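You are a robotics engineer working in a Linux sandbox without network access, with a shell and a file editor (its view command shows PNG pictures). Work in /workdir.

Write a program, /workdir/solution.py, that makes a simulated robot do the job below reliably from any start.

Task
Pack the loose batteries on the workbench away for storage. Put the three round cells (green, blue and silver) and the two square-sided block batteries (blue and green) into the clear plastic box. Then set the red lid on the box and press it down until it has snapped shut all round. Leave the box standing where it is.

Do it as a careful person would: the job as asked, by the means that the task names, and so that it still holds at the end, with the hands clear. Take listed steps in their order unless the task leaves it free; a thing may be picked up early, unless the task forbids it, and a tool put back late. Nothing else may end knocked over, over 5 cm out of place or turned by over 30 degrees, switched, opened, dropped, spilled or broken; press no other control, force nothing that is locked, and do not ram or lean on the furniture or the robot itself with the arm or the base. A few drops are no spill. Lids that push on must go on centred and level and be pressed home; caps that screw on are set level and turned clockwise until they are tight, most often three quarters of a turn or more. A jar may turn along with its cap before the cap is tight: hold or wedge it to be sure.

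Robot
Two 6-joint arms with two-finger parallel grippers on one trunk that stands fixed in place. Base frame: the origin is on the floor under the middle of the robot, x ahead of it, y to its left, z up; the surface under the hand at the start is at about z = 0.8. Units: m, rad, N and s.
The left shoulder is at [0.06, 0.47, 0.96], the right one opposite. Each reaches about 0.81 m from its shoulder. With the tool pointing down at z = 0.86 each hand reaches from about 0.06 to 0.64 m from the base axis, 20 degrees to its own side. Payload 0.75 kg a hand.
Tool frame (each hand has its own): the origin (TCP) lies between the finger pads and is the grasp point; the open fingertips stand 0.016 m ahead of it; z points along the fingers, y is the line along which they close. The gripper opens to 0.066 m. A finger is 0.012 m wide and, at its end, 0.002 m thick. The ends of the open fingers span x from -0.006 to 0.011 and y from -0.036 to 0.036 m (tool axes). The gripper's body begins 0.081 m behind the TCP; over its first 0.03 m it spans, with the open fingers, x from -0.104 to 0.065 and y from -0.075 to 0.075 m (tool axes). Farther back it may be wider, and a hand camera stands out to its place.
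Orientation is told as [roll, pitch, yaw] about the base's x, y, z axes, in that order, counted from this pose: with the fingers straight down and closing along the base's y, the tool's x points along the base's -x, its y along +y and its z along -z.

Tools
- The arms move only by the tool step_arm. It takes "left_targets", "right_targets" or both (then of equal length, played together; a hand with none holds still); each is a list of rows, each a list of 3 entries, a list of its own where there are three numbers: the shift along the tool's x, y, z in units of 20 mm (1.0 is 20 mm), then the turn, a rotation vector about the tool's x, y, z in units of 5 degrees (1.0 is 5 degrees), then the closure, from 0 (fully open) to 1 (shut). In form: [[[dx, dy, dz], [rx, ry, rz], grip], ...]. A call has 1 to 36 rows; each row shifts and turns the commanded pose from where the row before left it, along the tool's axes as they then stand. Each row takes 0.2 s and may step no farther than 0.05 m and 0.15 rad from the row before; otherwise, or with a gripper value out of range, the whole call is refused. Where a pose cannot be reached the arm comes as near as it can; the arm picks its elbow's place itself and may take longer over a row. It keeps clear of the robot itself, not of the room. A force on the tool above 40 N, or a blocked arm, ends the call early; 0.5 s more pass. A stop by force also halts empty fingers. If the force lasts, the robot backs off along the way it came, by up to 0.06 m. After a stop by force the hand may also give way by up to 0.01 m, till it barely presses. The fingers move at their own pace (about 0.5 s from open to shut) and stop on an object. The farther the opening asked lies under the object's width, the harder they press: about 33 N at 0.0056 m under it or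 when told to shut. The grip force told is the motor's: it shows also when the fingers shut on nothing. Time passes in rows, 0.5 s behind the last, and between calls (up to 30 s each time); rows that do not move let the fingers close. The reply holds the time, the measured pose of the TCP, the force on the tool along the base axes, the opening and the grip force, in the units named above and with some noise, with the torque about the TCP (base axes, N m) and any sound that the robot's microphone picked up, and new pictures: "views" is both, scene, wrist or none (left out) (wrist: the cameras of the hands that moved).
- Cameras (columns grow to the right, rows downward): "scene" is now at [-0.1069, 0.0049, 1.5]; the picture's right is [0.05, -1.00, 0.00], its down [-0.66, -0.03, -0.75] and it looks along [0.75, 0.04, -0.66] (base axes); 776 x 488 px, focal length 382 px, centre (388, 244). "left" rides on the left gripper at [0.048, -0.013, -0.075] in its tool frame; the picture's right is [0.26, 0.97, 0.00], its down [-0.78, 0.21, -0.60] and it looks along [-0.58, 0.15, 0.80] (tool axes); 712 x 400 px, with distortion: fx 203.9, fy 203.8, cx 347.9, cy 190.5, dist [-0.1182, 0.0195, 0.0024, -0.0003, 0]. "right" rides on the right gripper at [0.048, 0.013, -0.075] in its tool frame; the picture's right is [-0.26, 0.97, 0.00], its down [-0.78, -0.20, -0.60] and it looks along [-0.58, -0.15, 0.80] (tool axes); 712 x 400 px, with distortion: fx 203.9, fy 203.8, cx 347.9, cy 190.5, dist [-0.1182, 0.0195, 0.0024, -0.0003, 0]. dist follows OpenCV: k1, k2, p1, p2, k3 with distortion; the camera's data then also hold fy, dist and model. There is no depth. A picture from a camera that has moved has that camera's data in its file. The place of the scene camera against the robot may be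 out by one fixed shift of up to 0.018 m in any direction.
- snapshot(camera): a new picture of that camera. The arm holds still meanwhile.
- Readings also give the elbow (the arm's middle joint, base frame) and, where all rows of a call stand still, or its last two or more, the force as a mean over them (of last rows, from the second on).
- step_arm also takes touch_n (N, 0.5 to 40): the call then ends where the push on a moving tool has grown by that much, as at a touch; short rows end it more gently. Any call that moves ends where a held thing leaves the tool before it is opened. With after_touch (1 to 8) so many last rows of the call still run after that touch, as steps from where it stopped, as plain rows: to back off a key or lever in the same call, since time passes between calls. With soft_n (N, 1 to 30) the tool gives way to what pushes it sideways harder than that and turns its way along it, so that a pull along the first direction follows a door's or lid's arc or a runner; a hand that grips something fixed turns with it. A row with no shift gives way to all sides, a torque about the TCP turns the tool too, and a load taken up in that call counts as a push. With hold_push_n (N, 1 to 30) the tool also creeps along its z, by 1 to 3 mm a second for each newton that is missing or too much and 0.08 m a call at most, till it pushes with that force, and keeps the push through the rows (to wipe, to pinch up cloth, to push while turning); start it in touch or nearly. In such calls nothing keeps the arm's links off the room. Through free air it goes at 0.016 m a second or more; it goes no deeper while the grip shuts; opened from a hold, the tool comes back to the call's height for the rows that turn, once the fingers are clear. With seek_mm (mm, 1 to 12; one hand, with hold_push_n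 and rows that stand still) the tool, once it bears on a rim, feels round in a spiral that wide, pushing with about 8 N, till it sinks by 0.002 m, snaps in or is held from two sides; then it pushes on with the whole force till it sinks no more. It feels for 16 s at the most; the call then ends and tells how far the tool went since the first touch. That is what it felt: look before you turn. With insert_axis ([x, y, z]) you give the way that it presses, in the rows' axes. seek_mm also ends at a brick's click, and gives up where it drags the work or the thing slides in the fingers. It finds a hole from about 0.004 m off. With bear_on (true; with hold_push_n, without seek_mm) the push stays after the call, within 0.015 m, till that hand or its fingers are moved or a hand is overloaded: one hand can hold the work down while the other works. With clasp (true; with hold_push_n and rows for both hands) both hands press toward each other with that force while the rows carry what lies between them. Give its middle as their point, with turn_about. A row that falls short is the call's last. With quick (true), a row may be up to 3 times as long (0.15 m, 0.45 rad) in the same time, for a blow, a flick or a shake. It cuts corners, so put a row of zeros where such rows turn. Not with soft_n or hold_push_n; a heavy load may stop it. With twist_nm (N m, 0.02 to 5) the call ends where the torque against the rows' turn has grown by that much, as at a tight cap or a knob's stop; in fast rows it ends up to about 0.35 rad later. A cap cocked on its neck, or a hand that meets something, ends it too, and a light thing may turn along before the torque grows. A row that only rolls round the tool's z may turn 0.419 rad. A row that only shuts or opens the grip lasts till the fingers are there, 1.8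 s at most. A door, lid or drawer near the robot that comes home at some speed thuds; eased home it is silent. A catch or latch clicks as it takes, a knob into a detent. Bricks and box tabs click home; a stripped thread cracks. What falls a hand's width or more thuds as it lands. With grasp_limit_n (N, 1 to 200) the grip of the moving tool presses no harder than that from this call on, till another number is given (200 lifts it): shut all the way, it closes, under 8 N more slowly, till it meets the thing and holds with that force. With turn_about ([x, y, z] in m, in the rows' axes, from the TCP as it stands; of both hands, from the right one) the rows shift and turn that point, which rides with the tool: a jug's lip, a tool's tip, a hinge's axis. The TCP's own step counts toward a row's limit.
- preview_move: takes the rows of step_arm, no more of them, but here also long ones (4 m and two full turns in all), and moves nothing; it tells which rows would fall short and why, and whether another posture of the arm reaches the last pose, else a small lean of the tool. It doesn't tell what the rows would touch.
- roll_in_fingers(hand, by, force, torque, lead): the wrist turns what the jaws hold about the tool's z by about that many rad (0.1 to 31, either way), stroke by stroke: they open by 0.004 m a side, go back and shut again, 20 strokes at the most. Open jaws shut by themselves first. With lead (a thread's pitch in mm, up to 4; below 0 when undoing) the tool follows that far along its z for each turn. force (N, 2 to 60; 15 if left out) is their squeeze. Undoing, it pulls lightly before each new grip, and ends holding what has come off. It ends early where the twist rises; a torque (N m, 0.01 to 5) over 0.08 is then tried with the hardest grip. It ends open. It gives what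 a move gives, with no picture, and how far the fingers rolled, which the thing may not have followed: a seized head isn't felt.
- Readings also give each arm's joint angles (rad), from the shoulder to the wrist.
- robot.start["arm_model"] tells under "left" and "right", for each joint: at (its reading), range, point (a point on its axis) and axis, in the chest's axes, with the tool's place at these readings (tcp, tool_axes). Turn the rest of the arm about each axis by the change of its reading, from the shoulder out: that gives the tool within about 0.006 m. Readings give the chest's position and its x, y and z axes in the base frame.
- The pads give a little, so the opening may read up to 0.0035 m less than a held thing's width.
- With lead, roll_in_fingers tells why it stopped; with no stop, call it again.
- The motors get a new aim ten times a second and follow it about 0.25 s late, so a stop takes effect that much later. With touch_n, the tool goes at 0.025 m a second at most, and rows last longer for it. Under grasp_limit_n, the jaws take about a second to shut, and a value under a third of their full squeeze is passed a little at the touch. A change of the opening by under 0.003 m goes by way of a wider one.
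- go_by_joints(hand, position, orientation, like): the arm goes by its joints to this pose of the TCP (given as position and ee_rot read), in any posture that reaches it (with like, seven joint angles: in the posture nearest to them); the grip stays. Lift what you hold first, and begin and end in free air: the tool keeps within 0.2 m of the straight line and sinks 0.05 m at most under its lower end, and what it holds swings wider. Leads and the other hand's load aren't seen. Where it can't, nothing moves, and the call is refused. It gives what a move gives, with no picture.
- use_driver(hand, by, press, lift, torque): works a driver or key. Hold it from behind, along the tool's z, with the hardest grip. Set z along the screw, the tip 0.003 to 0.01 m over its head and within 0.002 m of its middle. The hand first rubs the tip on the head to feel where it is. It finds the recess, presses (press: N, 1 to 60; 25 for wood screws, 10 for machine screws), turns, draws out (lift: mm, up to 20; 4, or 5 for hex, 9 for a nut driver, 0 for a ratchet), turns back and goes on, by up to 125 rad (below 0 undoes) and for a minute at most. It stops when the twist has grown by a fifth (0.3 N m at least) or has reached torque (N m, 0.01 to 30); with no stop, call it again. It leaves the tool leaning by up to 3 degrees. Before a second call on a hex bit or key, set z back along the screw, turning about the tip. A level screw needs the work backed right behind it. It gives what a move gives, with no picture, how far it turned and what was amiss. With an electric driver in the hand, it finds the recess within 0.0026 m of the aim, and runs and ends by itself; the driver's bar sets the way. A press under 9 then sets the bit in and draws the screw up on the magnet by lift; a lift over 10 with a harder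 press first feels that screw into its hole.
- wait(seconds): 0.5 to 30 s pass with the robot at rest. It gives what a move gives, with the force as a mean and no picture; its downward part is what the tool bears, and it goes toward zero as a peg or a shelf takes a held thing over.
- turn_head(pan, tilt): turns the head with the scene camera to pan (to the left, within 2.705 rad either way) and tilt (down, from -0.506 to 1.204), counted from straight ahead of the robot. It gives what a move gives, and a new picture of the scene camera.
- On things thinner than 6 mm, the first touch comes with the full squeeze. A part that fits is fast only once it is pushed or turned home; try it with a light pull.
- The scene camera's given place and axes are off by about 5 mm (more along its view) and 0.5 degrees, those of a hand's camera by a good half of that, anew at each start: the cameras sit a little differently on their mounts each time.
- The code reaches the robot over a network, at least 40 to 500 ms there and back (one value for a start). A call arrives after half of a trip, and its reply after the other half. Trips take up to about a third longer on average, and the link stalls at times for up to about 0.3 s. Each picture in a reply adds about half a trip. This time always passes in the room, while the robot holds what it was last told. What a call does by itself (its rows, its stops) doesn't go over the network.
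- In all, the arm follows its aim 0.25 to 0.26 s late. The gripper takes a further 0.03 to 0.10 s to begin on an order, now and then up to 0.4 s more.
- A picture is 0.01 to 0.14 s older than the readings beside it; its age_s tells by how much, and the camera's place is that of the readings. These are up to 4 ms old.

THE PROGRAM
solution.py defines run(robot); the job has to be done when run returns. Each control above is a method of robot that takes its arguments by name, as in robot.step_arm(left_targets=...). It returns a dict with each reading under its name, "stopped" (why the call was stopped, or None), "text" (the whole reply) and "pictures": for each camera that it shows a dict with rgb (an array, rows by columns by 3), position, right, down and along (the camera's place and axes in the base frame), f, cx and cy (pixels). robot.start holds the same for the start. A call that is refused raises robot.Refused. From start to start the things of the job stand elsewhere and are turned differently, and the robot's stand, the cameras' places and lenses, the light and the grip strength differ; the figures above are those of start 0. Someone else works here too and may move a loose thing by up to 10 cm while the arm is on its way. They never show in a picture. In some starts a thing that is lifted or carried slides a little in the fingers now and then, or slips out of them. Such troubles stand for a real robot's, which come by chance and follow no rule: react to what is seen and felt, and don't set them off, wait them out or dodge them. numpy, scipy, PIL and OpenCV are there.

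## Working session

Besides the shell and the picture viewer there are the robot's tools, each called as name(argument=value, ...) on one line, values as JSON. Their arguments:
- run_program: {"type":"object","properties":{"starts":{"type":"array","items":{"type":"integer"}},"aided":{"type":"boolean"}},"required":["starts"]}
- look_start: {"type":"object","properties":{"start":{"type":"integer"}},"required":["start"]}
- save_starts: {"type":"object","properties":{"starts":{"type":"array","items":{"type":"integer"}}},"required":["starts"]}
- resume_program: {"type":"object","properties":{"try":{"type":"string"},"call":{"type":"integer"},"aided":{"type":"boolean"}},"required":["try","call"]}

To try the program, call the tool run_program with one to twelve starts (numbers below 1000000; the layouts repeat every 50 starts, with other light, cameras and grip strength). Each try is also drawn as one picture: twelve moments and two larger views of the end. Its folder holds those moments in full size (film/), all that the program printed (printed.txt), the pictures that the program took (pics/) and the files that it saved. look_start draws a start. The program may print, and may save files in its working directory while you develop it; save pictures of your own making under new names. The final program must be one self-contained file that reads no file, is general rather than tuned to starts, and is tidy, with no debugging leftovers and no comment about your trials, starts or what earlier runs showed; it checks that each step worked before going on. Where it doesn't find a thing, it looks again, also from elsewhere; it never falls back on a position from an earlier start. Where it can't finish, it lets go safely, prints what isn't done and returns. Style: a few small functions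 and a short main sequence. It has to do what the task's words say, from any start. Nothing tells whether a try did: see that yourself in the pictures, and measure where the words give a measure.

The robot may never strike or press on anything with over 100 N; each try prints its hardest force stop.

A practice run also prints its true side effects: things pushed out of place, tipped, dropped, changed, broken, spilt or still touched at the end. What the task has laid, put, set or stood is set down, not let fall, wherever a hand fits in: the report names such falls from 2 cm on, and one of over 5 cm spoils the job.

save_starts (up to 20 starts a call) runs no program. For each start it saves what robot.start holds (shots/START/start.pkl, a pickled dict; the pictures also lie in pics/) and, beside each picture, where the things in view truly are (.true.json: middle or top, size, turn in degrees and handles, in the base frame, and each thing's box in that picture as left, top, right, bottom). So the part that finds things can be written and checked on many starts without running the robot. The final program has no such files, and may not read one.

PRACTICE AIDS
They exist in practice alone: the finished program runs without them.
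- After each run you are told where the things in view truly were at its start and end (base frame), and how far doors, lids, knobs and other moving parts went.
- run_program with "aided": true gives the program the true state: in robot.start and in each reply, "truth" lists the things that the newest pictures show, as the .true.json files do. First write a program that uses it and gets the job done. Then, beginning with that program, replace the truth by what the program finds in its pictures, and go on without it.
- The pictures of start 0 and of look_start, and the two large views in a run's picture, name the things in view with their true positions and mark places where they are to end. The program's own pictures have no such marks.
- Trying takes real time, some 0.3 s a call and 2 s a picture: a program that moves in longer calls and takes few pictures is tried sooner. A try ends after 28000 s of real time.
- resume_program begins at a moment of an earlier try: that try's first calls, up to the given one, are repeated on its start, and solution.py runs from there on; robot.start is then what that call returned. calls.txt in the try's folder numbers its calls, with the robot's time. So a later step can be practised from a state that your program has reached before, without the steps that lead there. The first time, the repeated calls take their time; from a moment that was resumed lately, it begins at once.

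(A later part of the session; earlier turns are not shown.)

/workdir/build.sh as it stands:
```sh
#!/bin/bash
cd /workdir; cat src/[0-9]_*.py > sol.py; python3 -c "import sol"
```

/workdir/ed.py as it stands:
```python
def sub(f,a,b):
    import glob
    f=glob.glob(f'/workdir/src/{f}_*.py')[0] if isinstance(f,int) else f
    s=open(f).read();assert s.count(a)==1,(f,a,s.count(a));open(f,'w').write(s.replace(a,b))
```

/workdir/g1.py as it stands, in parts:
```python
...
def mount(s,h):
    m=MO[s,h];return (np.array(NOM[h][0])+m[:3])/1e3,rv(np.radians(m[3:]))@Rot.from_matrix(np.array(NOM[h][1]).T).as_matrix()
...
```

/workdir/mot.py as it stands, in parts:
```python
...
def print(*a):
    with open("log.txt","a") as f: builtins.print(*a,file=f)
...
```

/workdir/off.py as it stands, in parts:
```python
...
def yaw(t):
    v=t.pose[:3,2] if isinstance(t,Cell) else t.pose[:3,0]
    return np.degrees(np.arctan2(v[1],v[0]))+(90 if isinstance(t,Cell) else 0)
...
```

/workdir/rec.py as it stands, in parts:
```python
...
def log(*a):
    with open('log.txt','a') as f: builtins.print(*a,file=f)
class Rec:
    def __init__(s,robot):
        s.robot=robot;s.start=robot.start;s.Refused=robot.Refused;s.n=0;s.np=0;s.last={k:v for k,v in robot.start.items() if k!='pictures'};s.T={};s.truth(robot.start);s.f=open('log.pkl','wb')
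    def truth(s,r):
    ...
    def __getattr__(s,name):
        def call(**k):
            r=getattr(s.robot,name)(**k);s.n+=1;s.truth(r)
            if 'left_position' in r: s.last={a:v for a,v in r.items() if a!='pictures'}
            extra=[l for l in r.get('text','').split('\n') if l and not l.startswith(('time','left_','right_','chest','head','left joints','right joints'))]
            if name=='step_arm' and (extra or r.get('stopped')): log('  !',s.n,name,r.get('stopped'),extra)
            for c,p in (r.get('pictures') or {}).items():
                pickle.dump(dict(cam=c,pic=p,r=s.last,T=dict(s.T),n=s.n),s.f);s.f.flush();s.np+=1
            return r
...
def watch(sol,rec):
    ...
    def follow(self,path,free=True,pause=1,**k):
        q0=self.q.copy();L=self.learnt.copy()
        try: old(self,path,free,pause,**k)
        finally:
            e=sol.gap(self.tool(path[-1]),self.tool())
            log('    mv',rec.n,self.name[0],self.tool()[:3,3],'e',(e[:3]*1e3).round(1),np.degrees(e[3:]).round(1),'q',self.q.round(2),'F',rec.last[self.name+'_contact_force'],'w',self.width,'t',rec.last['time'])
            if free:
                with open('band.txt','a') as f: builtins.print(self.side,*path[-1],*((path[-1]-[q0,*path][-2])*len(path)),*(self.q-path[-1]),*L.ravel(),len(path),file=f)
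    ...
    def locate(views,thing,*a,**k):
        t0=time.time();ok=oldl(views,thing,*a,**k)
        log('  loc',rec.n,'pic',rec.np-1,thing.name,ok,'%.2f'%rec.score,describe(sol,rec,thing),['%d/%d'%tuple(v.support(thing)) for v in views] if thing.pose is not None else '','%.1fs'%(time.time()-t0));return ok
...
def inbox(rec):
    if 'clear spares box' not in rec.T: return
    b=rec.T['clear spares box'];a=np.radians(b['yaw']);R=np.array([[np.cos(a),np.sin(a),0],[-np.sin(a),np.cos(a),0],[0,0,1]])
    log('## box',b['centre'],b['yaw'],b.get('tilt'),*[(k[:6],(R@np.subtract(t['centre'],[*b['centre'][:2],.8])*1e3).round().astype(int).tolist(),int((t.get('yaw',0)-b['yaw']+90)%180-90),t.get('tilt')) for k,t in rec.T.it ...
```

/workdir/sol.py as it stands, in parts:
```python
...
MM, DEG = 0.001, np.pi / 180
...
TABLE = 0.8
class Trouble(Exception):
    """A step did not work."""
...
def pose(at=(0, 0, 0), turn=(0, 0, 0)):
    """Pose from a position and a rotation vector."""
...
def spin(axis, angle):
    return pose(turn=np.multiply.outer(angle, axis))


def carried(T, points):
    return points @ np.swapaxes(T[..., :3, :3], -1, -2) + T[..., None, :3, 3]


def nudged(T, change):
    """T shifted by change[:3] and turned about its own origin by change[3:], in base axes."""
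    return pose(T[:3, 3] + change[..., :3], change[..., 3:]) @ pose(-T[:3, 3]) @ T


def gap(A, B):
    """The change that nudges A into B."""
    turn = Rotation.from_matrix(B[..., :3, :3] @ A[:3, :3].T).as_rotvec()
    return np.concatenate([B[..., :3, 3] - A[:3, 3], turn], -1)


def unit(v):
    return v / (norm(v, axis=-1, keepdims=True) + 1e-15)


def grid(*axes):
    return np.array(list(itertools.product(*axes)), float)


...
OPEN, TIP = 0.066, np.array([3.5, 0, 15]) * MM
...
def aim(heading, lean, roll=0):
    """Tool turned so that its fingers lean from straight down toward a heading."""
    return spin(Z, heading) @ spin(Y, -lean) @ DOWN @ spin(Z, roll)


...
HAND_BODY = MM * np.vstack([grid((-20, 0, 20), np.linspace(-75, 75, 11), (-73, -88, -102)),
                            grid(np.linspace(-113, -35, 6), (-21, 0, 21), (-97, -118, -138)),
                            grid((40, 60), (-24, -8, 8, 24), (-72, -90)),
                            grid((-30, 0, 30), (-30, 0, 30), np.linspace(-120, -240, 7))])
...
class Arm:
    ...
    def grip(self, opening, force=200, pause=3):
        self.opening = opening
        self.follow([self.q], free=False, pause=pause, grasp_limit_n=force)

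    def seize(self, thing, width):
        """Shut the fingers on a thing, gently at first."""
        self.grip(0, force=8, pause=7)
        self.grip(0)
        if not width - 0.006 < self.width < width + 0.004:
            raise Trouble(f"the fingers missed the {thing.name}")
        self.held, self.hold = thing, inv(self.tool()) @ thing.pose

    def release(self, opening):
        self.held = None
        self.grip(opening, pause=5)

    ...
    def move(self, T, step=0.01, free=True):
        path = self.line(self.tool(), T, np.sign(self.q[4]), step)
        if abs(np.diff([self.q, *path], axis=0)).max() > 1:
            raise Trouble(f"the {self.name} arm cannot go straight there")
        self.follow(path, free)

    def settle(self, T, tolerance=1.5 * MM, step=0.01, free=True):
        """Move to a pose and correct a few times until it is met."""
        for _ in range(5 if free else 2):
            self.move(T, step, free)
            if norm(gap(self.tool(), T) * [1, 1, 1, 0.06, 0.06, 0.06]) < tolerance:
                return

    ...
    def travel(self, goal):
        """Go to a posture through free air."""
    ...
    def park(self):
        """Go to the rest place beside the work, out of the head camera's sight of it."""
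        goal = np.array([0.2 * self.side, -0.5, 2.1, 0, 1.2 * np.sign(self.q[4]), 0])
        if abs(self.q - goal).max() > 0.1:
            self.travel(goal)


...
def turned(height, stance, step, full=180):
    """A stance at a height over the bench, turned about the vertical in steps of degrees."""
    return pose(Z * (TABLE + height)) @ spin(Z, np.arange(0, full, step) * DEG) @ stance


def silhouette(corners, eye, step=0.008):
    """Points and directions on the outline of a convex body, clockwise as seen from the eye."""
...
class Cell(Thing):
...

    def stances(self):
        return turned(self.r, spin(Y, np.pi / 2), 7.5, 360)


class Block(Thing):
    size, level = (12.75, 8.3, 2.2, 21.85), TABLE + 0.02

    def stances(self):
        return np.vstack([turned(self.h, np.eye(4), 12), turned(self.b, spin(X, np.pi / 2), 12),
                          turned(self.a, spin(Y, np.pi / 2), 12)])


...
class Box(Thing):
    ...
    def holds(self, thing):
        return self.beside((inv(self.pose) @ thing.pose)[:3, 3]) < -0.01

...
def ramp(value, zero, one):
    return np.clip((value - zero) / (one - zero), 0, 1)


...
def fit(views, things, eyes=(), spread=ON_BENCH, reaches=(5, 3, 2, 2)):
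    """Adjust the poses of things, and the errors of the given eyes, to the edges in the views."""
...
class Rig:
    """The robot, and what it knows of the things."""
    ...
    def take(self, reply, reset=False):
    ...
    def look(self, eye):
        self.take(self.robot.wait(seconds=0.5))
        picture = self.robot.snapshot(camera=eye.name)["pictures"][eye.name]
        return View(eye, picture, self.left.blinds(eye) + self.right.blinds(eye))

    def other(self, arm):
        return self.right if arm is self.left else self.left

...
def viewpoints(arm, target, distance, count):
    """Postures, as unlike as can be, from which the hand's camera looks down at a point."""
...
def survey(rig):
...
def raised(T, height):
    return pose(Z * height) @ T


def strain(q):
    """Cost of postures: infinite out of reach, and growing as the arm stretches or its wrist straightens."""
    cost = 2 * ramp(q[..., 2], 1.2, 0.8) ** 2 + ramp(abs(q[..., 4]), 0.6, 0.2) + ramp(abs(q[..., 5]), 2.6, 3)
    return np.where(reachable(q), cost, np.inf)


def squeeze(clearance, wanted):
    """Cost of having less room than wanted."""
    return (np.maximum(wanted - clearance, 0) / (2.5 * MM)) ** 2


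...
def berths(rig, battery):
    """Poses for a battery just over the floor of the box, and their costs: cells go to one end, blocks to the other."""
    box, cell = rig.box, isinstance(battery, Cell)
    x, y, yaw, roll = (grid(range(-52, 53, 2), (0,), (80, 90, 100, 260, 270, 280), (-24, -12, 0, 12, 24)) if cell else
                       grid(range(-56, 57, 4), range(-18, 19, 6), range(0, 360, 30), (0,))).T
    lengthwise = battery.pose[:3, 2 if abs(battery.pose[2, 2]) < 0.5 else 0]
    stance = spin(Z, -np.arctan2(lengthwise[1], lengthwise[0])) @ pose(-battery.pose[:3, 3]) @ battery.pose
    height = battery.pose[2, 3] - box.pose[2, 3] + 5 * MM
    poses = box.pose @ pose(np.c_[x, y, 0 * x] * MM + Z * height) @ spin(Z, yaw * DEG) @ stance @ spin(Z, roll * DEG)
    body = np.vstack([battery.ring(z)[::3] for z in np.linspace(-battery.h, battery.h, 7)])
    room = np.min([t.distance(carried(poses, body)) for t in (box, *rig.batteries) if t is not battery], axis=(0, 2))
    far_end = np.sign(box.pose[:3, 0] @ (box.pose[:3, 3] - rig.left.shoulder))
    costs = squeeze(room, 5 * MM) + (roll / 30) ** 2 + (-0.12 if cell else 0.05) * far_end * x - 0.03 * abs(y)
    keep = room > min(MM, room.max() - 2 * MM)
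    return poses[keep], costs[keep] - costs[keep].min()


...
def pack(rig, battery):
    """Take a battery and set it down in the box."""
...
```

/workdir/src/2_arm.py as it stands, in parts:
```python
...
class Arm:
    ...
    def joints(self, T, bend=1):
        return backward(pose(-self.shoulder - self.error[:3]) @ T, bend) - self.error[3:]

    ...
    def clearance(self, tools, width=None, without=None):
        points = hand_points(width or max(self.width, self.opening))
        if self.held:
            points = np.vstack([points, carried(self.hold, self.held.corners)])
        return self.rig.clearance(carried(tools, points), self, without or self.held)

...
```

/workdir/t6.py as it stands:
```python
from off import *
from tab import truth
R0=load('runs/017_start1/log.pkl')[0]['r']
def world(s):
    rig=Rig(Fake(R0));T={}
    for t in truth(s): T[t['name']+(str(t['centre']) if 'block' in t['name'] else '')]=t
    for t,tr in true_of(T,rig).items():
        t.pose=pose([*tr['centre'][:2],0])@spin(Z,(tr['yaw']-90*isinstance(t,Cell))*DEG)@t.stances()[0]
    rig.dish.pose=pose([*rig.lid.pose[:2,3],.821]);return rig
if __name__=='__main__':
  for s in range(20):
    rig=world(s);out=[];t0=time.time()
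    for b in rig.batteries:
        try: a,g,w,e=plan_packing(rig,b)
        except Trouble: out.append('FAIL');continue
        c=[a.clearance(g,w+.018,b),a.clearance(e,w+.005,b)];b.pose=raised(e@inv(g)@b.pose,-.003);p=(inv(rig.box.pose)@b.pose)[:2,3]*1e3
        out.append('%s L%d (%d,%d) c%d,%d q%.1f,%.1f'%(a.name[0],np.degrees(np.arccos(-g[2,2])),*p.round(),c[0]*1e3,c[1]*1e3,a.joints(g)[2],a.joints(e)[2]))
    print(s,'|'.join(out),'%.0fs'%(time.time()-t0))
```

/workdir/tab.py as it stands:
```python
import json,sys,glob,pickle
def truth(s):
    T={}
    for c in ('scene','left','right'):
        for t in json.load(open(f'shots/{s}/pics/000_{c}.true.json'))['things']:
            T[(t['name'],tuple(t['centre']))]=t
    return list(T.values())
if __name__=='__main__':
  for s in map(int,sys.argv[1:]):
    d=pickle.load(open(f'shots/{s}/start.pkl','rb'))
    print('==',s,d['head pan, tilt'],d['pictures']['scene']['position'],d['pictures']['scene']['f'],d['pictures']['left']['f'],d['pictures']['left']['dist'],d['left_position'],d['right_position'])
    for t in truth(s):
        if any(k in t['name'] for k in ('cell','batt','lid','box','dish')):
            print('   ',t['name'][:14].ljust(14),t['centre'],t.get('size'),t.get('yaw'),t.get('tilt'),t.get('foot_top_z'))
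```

View /workdir/v/a.png

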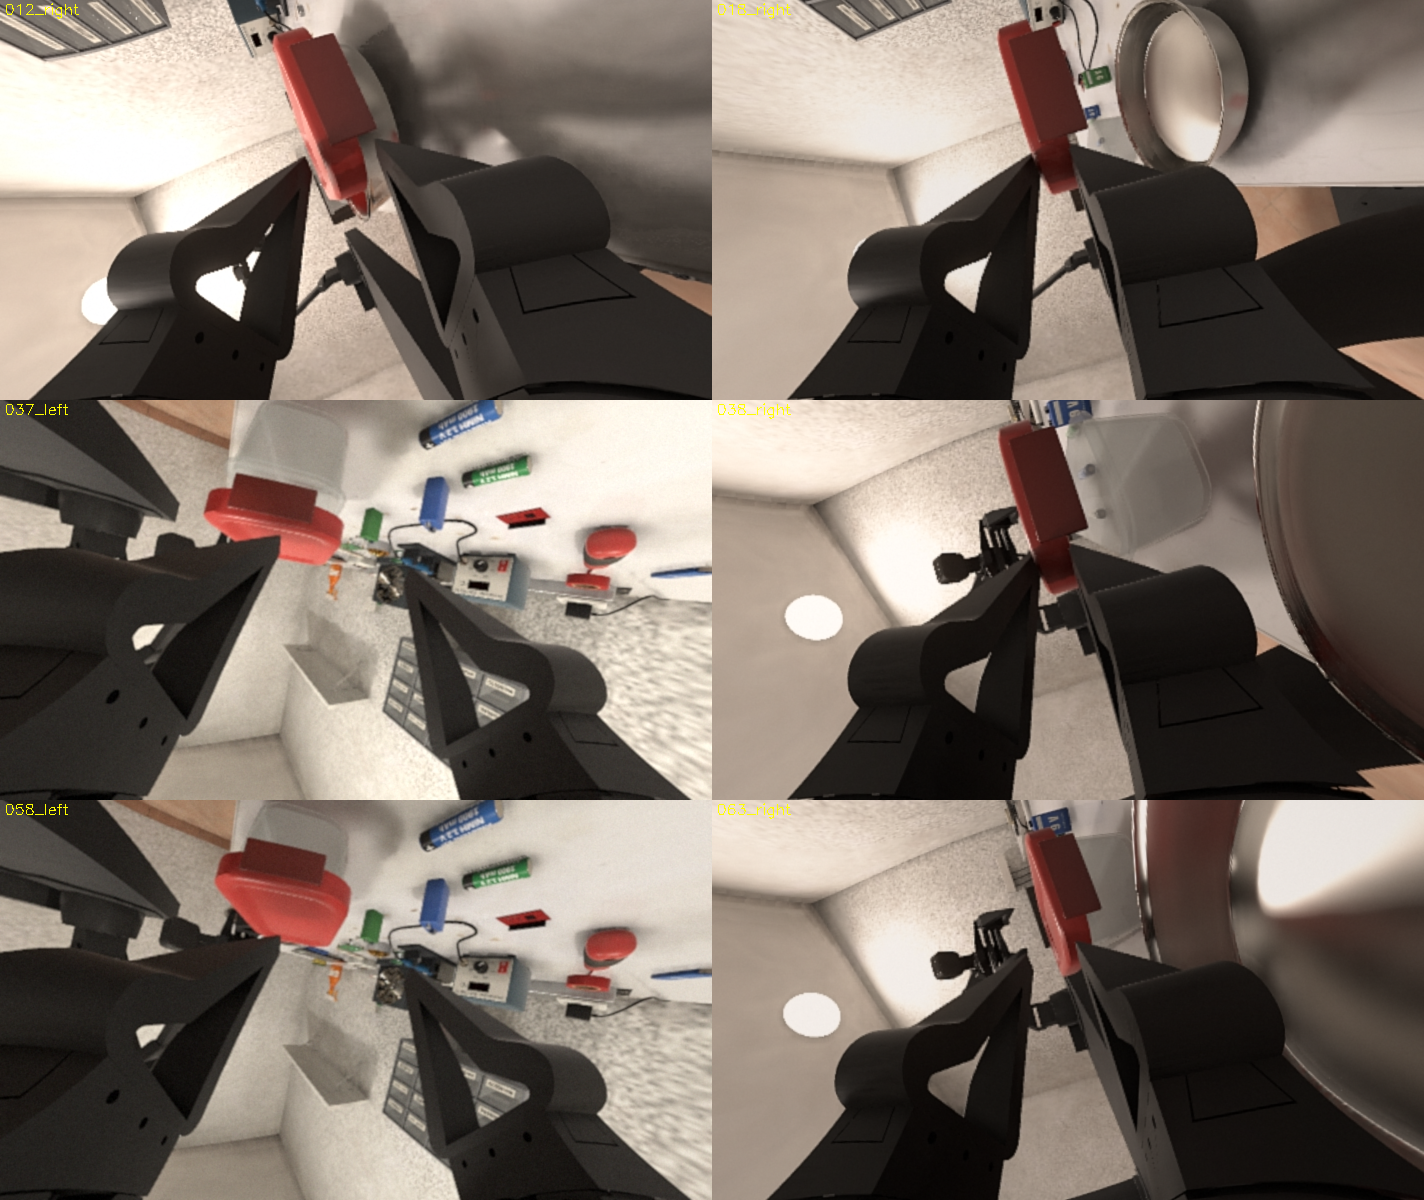

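```bash
cd /workdir && cat > src/8_lid.py <<'E'
# ---------------------------------------------------------------- the lid

SKIRT = 7.5 * MM
CARRY = 0.045


class Pinch:
    """A hold on one corner of the lid, which is too wide for the fingers: one finger on top, one under its skirt."""

    def __init__(self, rig, arm, bend, corner, angle, roll, turn):
        self.lid, self.box, self.arm, self.bend, self.roll, self.turn = rig.lid, rig.box, arm, bend, roll, turn
        self.corner, lid = np.array([*corner, 0]), rig.lid
        outward = self.corner * [np.cos(angle), np.sin(angle), 0]
        self.edge = self.corner * [lid.a - lid.r, lid.b - lid.r, 0] + lid.r * outward - lid.h * Z
        self.heading = np.arctan2(-outward[1], -outward[0])
        self.cost = ((angle - 35 * DEG) / 0.25) ** 2

    def tool(self, lid_pose, pitch=7.5 * DEG, depth=7 * MM):
        """Pose of the tool for a pose of the lid; the shut fingers hold it at the default pitch."""
        middle = np.sign(self.roll) * (self.lid.h + 4 * MM * pitch) * Y
        return lid_pose @ pose(self.edge) @ aim(self.heading, np.pi / 2 - pitch, self.roll) @ pose(middle + depth * Z - TIP)

    def over_box(self, beyond, height, tilt):
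        """Pose of the lid with the held corner at a height over the rim, shifted and tilted down toward the far corner."""
        level = self.box.pose @ spin(Z, self.turn) @ pose(Z * (self.box.h + self.lid.h + height) - beyond * self.corner)
        axis = unit(np.cross(self.corner * [self.lid.b, self.lid.a, 0], Z))
        return level @ pose(self.edge) @ spin(axis, tilt) @ pose(-self.edge)

    def rate(self, limit):
        """The cost of carrying the lid to the box in this hold."""
        arm, start = self.arm, self.lid.pose
        ends = np.array([self.tool(start, 20 * DEG, -0.025), self.tool(start, 20 * DEG),
                         self.tool(self.over_box(0, 3 * MM, 4 * DEG)), self.tool(self.over_box(0, 3 * MM, 4 * DEG), depth=-0.02)])
        carry = nudged(raised(start, CARRY), np.outer(np.linspace(0, 1, 12), gap(raised(start, CARRY), self.over_box(0, 0.03, 0))))
        path = arm.joints(np.vstack([ends[:2], self.tool(carry), ends[2:]]), self.bend)
        cost = self.cost + strain(path).max() + 4 * ramp(abs(np.diff(path, axis=0)).max(), 0.3, 0.8) + (self.bend < 0)
        if cost > limit or abs(np.diff(path, axis=0)).max() > 0.8:
            return np.inf
        return cost + squeeze(arm.rig.clearance(carried(ends, HAND_BODY), arm, self.lid).min(), 12 * MM)


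def plan_pinch(rig):
    best, plan = 30, None
    for options in itertools.product(rig.arms, (1, -1), grid((1, -1), (1, -1)), np.arange(25, 56, 5) * DEG,
                                     (np.pi / 2, -np.pi / 2), (0, np.pi)):
        pinch = Pinch(rig, *options)
        cost = pinch.rate(best)
        if cost < best:
            best, plan = cost, pinch
    if plan is None:
        raise Trouble("no way to take the lid to the box")
    return plan


E
./build.sh; cat > t7.py <<'E'
from t6 import *
def parked(rig):
    for a in rig.arms: a.q=np.array([0.2*a.side,-.5,2.1,0,1.2,0])
    for b in rig.batteries: b.pose=None
def show(rig):
    t0=time.time()
    try: p=plan_pinch(rig)
    except Trouble: return 'FAIL'
    a=p.arm;A=p.tool(rig.lid.pose,20*DEG);B=p.tool(p.over_box(0,.003,4*DEG));az=lambda T:np.degrees(np.arctan2(T[1,2],T[0,2]))
    return '%s bend %d roll %d az %.0f -> %.0f cost %.1f clr %s q %s %s %.1fs'%(a.name,p.bend,np.sign(p.roll),az(A),az(B),p.rate(99),(rig.clearance(carried(np.array([A,B]),HAND_BODY),a,rig.lid)*1e3).round(),a.joints(A,p.bend),a.joints(B,p.bend),time.time()-t0)
if __name__=='__main__':
  for s in range(20):
    rig=world(s);parked(rig);print(s,round(yaw(rig.box))%180,show(rig))
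E
python3 t7.py
```

```text
0 9 right bend -1 roll -1 az -40 -> 59 cost 4.0 clr [ 9. 19.] q [ 1.21  0.76  1.6   2.05 -1.54 -2.29] [ 1.    0.47  2.39 -0.03 -1.09 -1.57] 0.3s
1 54 left bend 1 roll 1 az -115 -> -151 cost 4.4 clr [ 7. 17.] q [-0.78  0.87  1.37 -1.49  1.1  -2.56] [-0.49  1.03  1.09 -1.09  1.93 -2.41] 0.3s
2 112 left bend 1 roll -1 az -55 -> -33 cost 8.7 clr [ 8. 18.] q [-1.11  0.78  1.56  2.79  0.44  1.83] [-1.23  0.51  2.29  2.42  1.11  1.77] 0.3s
3 4 FAIL
4 154 right bend 1 roll -1 az 55 -> 119 cost 4.9 clr [14.  8.] q [0.44 0.38 2.57 2.58 1.06 1.68] [0.49 1.13 0.87 1.39 1.51 2.75] 0.3s
5 98 right bend 1 roll -1 az 60 -> 68 cost 0.1 clr [14. 14.] q [0.21 0.35 2.75 2.29 1.19 1.6 ] [0.93 0.47 2.42 2.86 1.14 1.68] 0.3s
6 99 right bend 1 roll -1 az 55 -> 64 cost 0.0 clr [14. 18.] q [0.22 0.37 2.63 2.36 1.12 1.68] [0.84 0.5  2.31 2.82 1.06 1.71] 0.3s
7 117 right bend 1 roll -1 az 115 -> 142 cost 1.1 clr [14. 17.] q [-0.07  0.66  1.84  0.97  1.57  2.13] [0.47 1.03 1.07 1.18 1.83 2.47] 0.3s
8 90 right bend 1 roll 1 az 55 -> 55 cost 0.0 clr [14. 16.] q [-0.04  0.37  2.63  2.09  1.15 -1.44] [ 0.76  0.45  2.47  2.92  1.16 -1.49] 0.3s
9 91 right bend 1 roll 1 az 65 -> 66 cost 0.5 clr [14. 14.] q [-0.14  0.36  2.68  1.83  1.19 -1.46] [ 0.78  0.43  2.6   2.76  1.28 -1.49] 0.3s
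10 7 FAIL
11 90 right bend 1 roll 1 az 125 -> 125 cost 0.0 clr [14. 18.] q [ 0.24  0.66  1.84  1.07  1.5  -0.98] [ 0.62  0.91  1.32  1.42  1.44 -0.69] 0.4s
12 90 right bend 1 roll -1 az 60 -> 60 cost 0.1 clr [14. 13.] q [0.16 0.38 2.58 2.19 1.11 1.73] [0.84 0.5  2.33 2.9  1.07 1.68] 0.3s
13 109 right bend 1 roll -1 az 120 -> 139 cost 0.2 clr [14. 18.] q [-0.04  0.69  1.76  0.92  1.63  2.14] [0.46 0.97 1.2  1.18 1.78 2.43] 0.3s
14 171 FAIL
15 170 right bend -1 roll -1 az 45 -> 125 cost 16.4 clr [14. 19.] q [ 0.78  0.35  2.75 -0.   -1.18 -1.57] [ 0.65  1.16  0.81 -1.74 -1.46 -0.36] 0.3s
16 5 FAIL
17 147 right bend 1 roll 1 az 65 -> 122 cost 24.7 clr [14. -0.] q [-0.11  0.4   2.51  1.8   1.16 -1.32] [ 0.38  0.96  1.22  1.31  1.61 -0.6 ] 0.4s
18 178 FAIL
19 35 right bend 1 roll -1 az 125 -> 70 cost 0.1 clr [14. 11.] q [0.08 0.85 1.42 0.96 1.72 2.31] [0.78 0.5  2.32 2.65 1.09 1.69] 0.3s
```

```bash
cd /workdir && cat > src/8_lid.py <<'E'
# ---------------------------------------------------------------- the lid

ENTRY, GRIPPED = 20 * DEG, 7.5 * DEG
CARRY = 0.92


class Pinch:
    """A way to move the lid by a corner, one finger on top and one under its skirt; it is too wide to grasp across."""

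    def __init__(self, lid, start, goal, arm, bend, corner, angle, roll):
        self.lid, self.start, self.goal, self.arm, self.bend, self.roll = lid, start, goal, arm, bend, roll
        self.corner, self.angle = corner, angle
        outward = corner * [np.cos(angle), np.sin(angle), 0]
        self.edge = pose(corner * [lid.a - lid.r, lid.b - lid.r, 0] + lid.r * outward - lid.h * Z)
        self.heading = np.arctan2(-outward[1], -outward[0])

    def tool(self, lid_pose, pitch=GRIPPED, depth=8 * MM):
        """Pose of the tool for a pose of the lid. Only pitched down does the hand's body clear the bench."""
        middle = np.sign(self.roll) * (self.lid.h + 4 * MM * pitch) * Y
        return lid_pose @ self.edge @ aim(self.heading, np.pi / 2 - pitch, self.roll) @ pose(middle + depth * Z - TIP)

    def landing(self, beyond, height, tilt):
        """The goal with the held corner raised, and the lid shifted and tilted toward the far corner."""
        axis = unit(np.cross(self.corner * [self.lid.b, self.lid.a, 0], Z))
        return self.goal @ pose(Z * height - beyond * self.corner) @ self.edge @ spin(axis, tilt) @ inv(self.edge)

    def passage(self):
        """Tool poses that carry the lid from over its start to over its goal."""
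        A, B = (pose([*T[:2, 3], CARRY], Z * np.arctan2(T[1, 0], T[0, 0])) for T in (self.start, self.goal))
        return self.tool(nudged(A, np.outer(np.linspace(0, 1, 16), gap(A, B))))

    def cost(self):
        arm, low = self.arm, self.goal[2, 3] < TABLE + 0.06
        end = (self.goal, ENTRY) if low else (self.landing(0, 3 * MM, 4 * DEG), GRIPPED)
        ends = np.array([self.tool(*at, depth) for at in ((self.start, ENTRY), end) for depth in (-0.02, 0.008)])
        tools = np.vstack([ends[:2], self.passage(), ends[2:]])
        path = arm.joints(tools, self.bend)
        cost = strain(path).max() + (abs(np.diff(path, axis=0)).max() / 0.5) ** 4 + ((self.angle - 35 * DEG) / 0.25) ** 2
        if cost == np.inf:
            return cost
        return cost + (self.bend < 0) + squeeze(arm.rig.clearance(carried(tools, HAND_BODY), arm, self.lid).min(), 14 * MM)


def best_pinch(rig, start, goals):
    pinches = [Pinch(rig.lid, start, *options) for options in itertools.product(
        goals, rig.arms, (1, -1), grid((1, -1), (1, -1), (0,)), np.arange(28, 53, 8) * DEG, (np.pi / 2, -np.pi / 2))]
    costs = [pinch.cost() for pinch in pinches]
    return min(costs), pinches[np.argmin(costs)]


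def plan_lid(rig):
    """The next move of the lid: onto the box or, where no arm can do that well, round on the spot first."""
    lid, box = rig.lid, rig.box
    seats = box.pose @ pose(Z * (box.h + lid.h)) @ spin(Z, np.array([0, np.pi]))
    best, plan = best_pinch(rig, lid.pose, seats)
    for turn in np.array([-30, 30, -55, 55, -80, 80]) * DEG:
        if best > 3:
            between = lid.pose @ spin(Z, turn)
            cost, pinch = best_pinch(rig, lid.pose, [between])
            cost += 2 + best_pinch(rig, between, seats)[0]
            if cost < best:
                best, plan = cost, pinch
    if best > 25:
        raise Trouble("no way to take the lid to the box")
    return plan


E
./build.sh; cat > t7.py <<'E'
from t6 import *
def parked(rig):
    for a in rig.arms: a.q=np.array([0.2*a.side,-.5,2.1,0,1.2,0])
    for b in rig.batteries: b.pose=None
def show(rig):
  t0=time.time()
  for i in range(3):
    try: p=plan_lid(rig)
    except Trouble: print('FAIL');return
    a=p.arm;A=p.tool(p.start,20*DEG);low=p.goal[2,3]<.86;B=p.tool(p.goal,20*DEG) if low else p.tool(p.landing(0,.003,4*DEG));az=lambda T:np.degrees(np.arctan2(T[1,2],T[0,2]))
    print('    %s bend %d roll %d az %.0f -> %.0f cost %.1f clr %s q %s %s %.1fs'%(a.name,p.bend,np.sign(p.roll),az(A),az(B),p.cost(),(rig.clearance(carried(np.array([A,B]),HAND_BODY),a,rig.lid)*1e3).round(),a.joints(A,p.bend),a.joints(B,p.bend),time.time()-t0))
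    if not low: return
    rig.lid.pose=p.goal
if __name__=='__main__':
  for s in range(20):
    rig=world(s);parked(rig);print(s,round(yaw(rig.box))%180);show(rig)
E
python3 t7.py
```

```text
0 9
    right bend 1 roll 1 az 126 -> 46 cost 0.1 clr [14. 14.] q [-0.    0.87  1.38  0.89  1.79 -0.87] [ 0.27  0.35  2.81  2.61  1.24 -1.58] 1.7s
    right bend -1 roll 1 az 54 -> 53 cost 1.4 clr [14. 19.] q [ 0.12  0.35  2.74 -0.83 -1.19  1.61] [ 1.06  0.48  2.38  0.15 -1.09  1.51] 1.8s
1 54
    left bend 1 roll 1 az -118 -> -154 cost 9.5 clr [ 7. 17.] q [-0.77  0.91  1.3  -1.44  1.15 -2.59] [-0.51  1.06  1.01 -1.08  1.98 -2.44] 1.8s
2 112
    right bend 1 roll 1 az 54 -> 84 cost 0.0 clr [14. 14.] q [ 0.21  0.37  2.62  2.37  1.11 -1.46] [ 0.01  0.53  2.13  1.5   1.21 -1.06] 0.7s
    left bend 1 roll -1 az -32 -> -40 cost 0.3 clr [14. 17.] q [-1.33  0.91  1.29  1.74  0.73  2.59] [-1.14  0.49  2.34  2.66  1.11  1.68] 0.9s
3 4
    right bend 1 roll 1 az 118 -> 148 cost 0.3 clr [14. 14.] q [ 0.21  0.61  1.95  1.15  1.42 -1.01] [ 0.35  0.9   1.3   0.88  1.84 -0.85] 1.8s
    right bend 1 roll -1 az 68 -> 132 cost 1.4 clr [14. 19.] q [0.38 0.36 2.69 2.31 1.16 1.64] [0.62 0.96 1.22 1.34 1.55 2.54] 2.0s
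4 154
    right bend 1 roll 1 az 54 -> 118 cost 2.1 clr [14. 12.] q [ 0.43  0.38  2.57  2.59  1.06 -1.46] [ 0.49  1.14  0.84  1.39  1.49 -0.37] 0.2s
5 98
    right bend -1 roll 1 az 54 -> 62 cost 1.0 clr [14. 18.] q [ 0.28  0.35  2.79 -0.66 -1.22  1.57] [ 1.    0.46  2.43 -0.1  -1.13  1.62] 0.2s
6 99
    right bend 1 roll -1 az 54 -> 63 cost 0.0 clr [14. 18.] q [0.24 0.37 2.64 2.4  1.12 1.67] [0.85 0.5  2.31 2.86 1.06 1.69] 0.2s
7 117
    right bend 1 roll -1 az 118 -> 145 cost 1.7 clr [14. 17.] q [-0.05  0.68  1.8   0.94  1.6   2.13] [0.48 1.07 0.98 1.16 1.88 2.5 ] 0.2s
8 90
    right bend 1 roll -1 az 54 -> 54 cost 0.0 clr [14. 18.] q [-0.01  0.36  2.66  2.15  1.15  1.68] [0.8  0.45 2.47 2.99 1.16 1.63] 0.2s
9 91
    right bend 1 roll 1 az 62 -> 63 cost 0.3 clr [14. 17.] q [-0.12  0.35  2.71  1.92  1.2  -1.5 ] [ 0.84  0.43  2.61  2.87  1.28 -1.51] 0.2s
10 7
    right bend 1 roll 1 az 54 -> 84 cost 0.0 clr [14. 14.] q [ 0.28  0.35  2.79  2.48  1.22 -1.57] [ 0.01  0.46  2.32  1.55  1.2  -1.19] 1.8s
    right bend 1 roll -1 az 68 -> 135 cost 2.8 clr [14. 19.] q [0.09 0.38 2.56 1.97 1.14 1.76] [0.49 1.08 0.97 1.25 1.73 2.62] 2.0s
11 90
    right bend 1 roll 1 az 126 -> 126 cost 0.1 clr [14. 18.] q [ 0.24  0.66  1.83  1.06  1.51 -0.97] [ 0.62  0.92  1.3   1.41  1.46 -0.67] 0.2s
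12 90
    right bend -1 roll -1 az 54 -> 54 cost 1.0 clr [14. 18.] q [ 0.24  0.37  2.64 -0.74 -1.12 -1.47] [ 0.92  0.49  2.33 -0.03 -1.06 -1.53] 0.2s
13 109
    right bend 1 roll -1 az 118 -> 137 cost 0.3 clr [14. 17.] q [-0.05  0.68  1.8   0.94  1.6   2.13] [0.45 0.95 1.25 1.2  1.74 2.41] 0.2s
14 171
    right bend 1 roll 1 az 54 -> 84 cost 0.0 clr [14. 14.] q [ 0.55  0.35  2.72  2.74  1.16 -1.54] [ 0.18  0.47  2.31  1.71  1.14 -1.18] 1.7s
    right bend 1 roll -1 az 68 -> 119 cost 2.1 clr [14. 19.] q [0.3  0.39 2.53 2.18 1.09 1.76] [0.64 1.06 1.01 1.46 1.36 2.68] 1.8s
15 170
    right bend 1 roll 1 az 54 -> 84 cost 0.0 clr [14. 14.] q [ 0.55  0.35  2.72  2.74  1.16 -1.54] [ 0.18  0.47  2.31  1.71  1.14 -1.18] 1.7s
    right bend 1 roll -1 az 68 -> 118 cost 1.8 clr [14. 19.] q [0.3  0.39 2.53 2.18 1.09 1.76] [0.66 1.03 1.06 1.48 1.33 2.65] 1.9s
16 5
    right bend 1 roll 1 az 54 -> 84 cost 0.0 clr [14. 14.] q [ 0.28  0.35  2.79  2.48  1.22 -1.57] [ 0.01  0.46  2.32  1.55  1.2  -1.19] 1.9s
    right bend 1 roll -1 az 68 -> 133 cost 2.1 clr [14. 19.] q [0.09 0.38 2.56 1.97 1.14 1.76] [0.47 1.04 1.04 1.26 1.71 2.59] 2.0s
17 147
    right bend 1 roll -1 az 46 -> 126 cost 0.5 clr [14. 14.] q [0.11 0.35 2.73 2.43 1.18 1.61] [0.04 0.95 1.21 0.94 1.82 2.37] 1.7s
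    left bend -1 roll 1 az -38 -> -61 cost 3.3 clr [14. 17.] q [-1.35  1.07  0.95 -1.56 -0.64  2.85] [-0.98  0.53  2.23  0.09 -1.    1.58] 3.3s
18 178
    right bend 1 roll 1 az 118 -> 148 cost 0.3 clr [14. 14.] q [ 0.21  0.61  1.95  1.15  1.42 -1.01] [ 0.35  0.9   1.3   0.88  1.84 -0.85] 1.6s
    right bend 1 roll -1 az 76 -> 134 cost 0.8 clr [14. 19.] q [0.28 0.37 2.61 2.04 1.14 1.72] [0.63 1.03 1.08 1.33 1.59 2.61] 1.7s
19 35
    right bend 1 roll 1 az 118 -> 63 cost 0.3 clr [14. 18.] q [ 0.07  0.8   1.52  1.03  1.62 -0.84] [ 0.85  0.49  2.34  2.87  1.08 -1.53] 0.2s
```

```bash
cd /workdir && cat >> src/8_lid.py <<'E'
def inspect(rig, arm, point, distance=0.22):
    """Views of a point from the head and from a hand brought there to look."""
    arm.opening = OPEN
    for q in viewpoints(arm, point, distance, 1):
        arm.travel(q)
    return [rig.look(arm), rig.look(rig.head)]


def take_lid(rig, pinch):
    arm, lid = pinch.arm, rig.lid
    rig.other(arm).park()
    arm.opening = 0.036
    arm.travel(arm.joints(raised(pinch.tool(lid.pose, ENTRY, -0.02), 0.06), pinch.bend))
    arm.settle(raised(pinch.tool(lid.pose, ENTRY, -0.02), 0.01), 3 * MM)
    fit([rig.look(arm)], [lid], spread=np.repeat([2 * MM, 1e-5], 3), reaches=(10, 6, 4, 3, 2))
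    arm.settle(pinch.tool(lid.pose, ENTRY, -0.005))
    arm.settle(pinch.tool(lid.pose, ENTRY), step=0.005, free=False)
    arm.seize(lid, 2 * lid.h, force=8)
    arm.hold = inv(pinch.tool(np.eye(4)))
    arm.move(pinch.passage()[0], step=0.006)
    arm.grip(0)


def sight_held_lid(rig, arm, views):
    fit(views, [rig.lid], spread=np.repeat([0.005, 0.1], 3), reaches=(12, 10, 8, 6, 4, 3, 2, 2))
    arm.hold = inv(arm.tool()) @ rig.lid.pose


def let_go(arm, opening):
    arm.release(opening)
    arm.move(arm.tool() @ pose(-0.028 * Z), step=0.004, free=False)
    arm.move(raised(arm.tool(), 0.06))


def set_on_box(rig, pinch):
    arm, seat = pinch.arm, inv(rig.box.pose) @ pinch.goal
    arm.move(pinch.tool(pinch.landing(0, 0.04, 4 * DEG)))
    views = inspect(rig, rig.other(arm), pinch.goal[:3, 3]) + [rig.look(arm)]
    sight_held_lid(rig, arm, views)
    fit(views[:2], [rig.box], reaches=(3, 2, 2))
    pinch.goal = rig.box.pose @ seat
    arm.settle(pinch.landing(4 * MM, 0.022, 7 * DEG) @ inv(arm.hold))
    for beyond, height, tilt in ((4, 6, 7), (-3, 6, 7), (-3, 2, 5)):
        arm.move(pinch.landing(beyond * MM, height * MM, tilt * DEG) @ inv(arm.hold), step=0.003, free=False)
    let_go(arm, 0.024)


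def move_lid(rig):
    pinch = plan_lid(rig)
    arm = pinch.arm
    take_lid(rig, pinch)
    arm.follow(arm.joints(pinch.passage(), pinch.bend))
    if pinch.goal[2, 3] > TABLE + 0.06:
        return set_on_box(rig, pinch)
    sight_held_lid(rig, arm, [rig.look(arm), rig.look(rig.head)])
    slip = inv(pinch.tool(rig.lid.pose)) @ arm.tool()
    arm.grip(0, force=8)
    arm.settle(raised(pinch.tool(pinch.goal), 0.028) @ slip)
    arm.move(pinch.tool(pinch.goal, ENTRY) @ slip, step=0.004, free=False)
    let_go(arm, 0.036)
    rig.lid.pose = pinch.goal


E
python3 - <<'E'
from ed import sub
sub(2,'''    def seize(self, thing, width):
        """Shut the fingers on a thing, gently at first."""
        self.grip(0, force=8, pause=7)
        self.grip(0)
''','''    def seize(self, thing, width, force=200):
        """Shut the fingers on a thing, gently at first."""
        self.grip(0, force=8, pause=7)
        self.grip(0, force)
''')
sub(7,"box.pose[2, 3] + 5 * MM","box.pose[2, 3] + 8 * MM")
sub(3,'''    def stances(self):
        return turned(0.042 + self.h, np.eye(4), 4)
''','''    def stances(self):
        return turned(0.042 + self.h, np.eye(4), 4)

    tab = grid((83.5, 85.5), (-22, 22), (-16, 4)) * MM

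    def outline(self, eye):
        """Its body, and the tab that hangs at each end."""
        return np.concatenate([silhouette(corners, eye) for corners in (self.corners, self.tab, self.tab * [-1, 1, 1])], axis=1)
''')
sub('rec.py',"pickle.dump(dict(cam=c,pic=p,r=s.last,T=dict(s.T),n=s.n),s.f)","pickle.dump(dict(cam=c,pic=p,r=s.last,T=dict(s.T),n=s.n,state=state(s.rig) if s.rig else None),s.f)")
sub('rec.py',"s.robot=robot;","s.robot=robot;s.rig=None;")
open('rec.py','a').write('''
def state(rig):
    return dict(arms=[dict(error=a.error.copy(),mount=a.mount.copy(),learnt=a.learnt.copy(),opening=a.opening,command=a.command,command_q=a.command_q,hold=a.hold,held=a.held.name if a.held else None) for a in rig.arms],head=(rig.head.told,rig.head.error.copy()) if getattr(rig,'head',None) else None,things={t.name:t.pose for t in rig.things})
def restore(sol,rig,st):
    for t in rig.things: t.pose=st['things'][t.name]
    for a,d in zip(rig.arms,st['arms']):
        a.__dict__.update(d);a.held={t.name:t for t in rig.things}.get(d['held'])
    if st['head']: rig.head=object.__new__(sol.Head) if getattr(rig,'head',None) is None else rig.head;rig.head.told,rig.head.error=st['head']
def lidrel(rec,tag=''):
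    b,t=rec.T['clear spares box'],rec.T['lid'];a=np.radians(b['yaw']);R=np.array([[np.cos(a),np.sin(a),0],[-np.sin(a),np.cos(a),0],[0,0,1]])
    log('#L',tag,(R@np.subtract(t['centre'],b['centre'])*1e3).round(1),'dyaw',(t['yaw']-b['yaw']+90)%180-90,'tilt',t['tilt'],t['foot_top_z'],'lid',t['centre'],t['yaw'],'box',b['centre'],b['yaw'],b['tilt'],'dish',rec.T.get('steel parts dish',{}).get('centre'))
''')
E
./build.sh; cat > solution.py <<'E'
import sys
sys.path.insert(0,'/workdir')
import sol
from rec import *
def run(robot):
    rec=Rec(robot);watch(sol,rec);rig=rec.rig=sol.Rig(rec);sol.SURE=0.15
    sol.survey(rig)
    for b in rig.batteries:
        log('==',b.name)
        try: sol.pack(rig,b)
        except sol.Trouble as e: log('TROUBLE',e);print(e);return
        a=min(rig.arms,key=lambda a:abs(a.tool()[1,3]))
        V=sol.inspect(rig,a,rig.box.pose[:3,3],0.2);sol.locate(V,rig.box)
        for t in rig.batteries:
            if rig.box.holds(t): sol.locate(V,t,rig.box.pose[:3,3],0.07)
        inbox(rec)
    for a in rig.arms: a.park()
    sol.locate([rig.look(rig.head)],rig.lid)
    rig.take(rec.wait(seconds=0.5))
    pickle.dump(state(rig),open('packed.pkl','wb'));print('packed at call',rec.n)
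E
```

```text
(no output)
```

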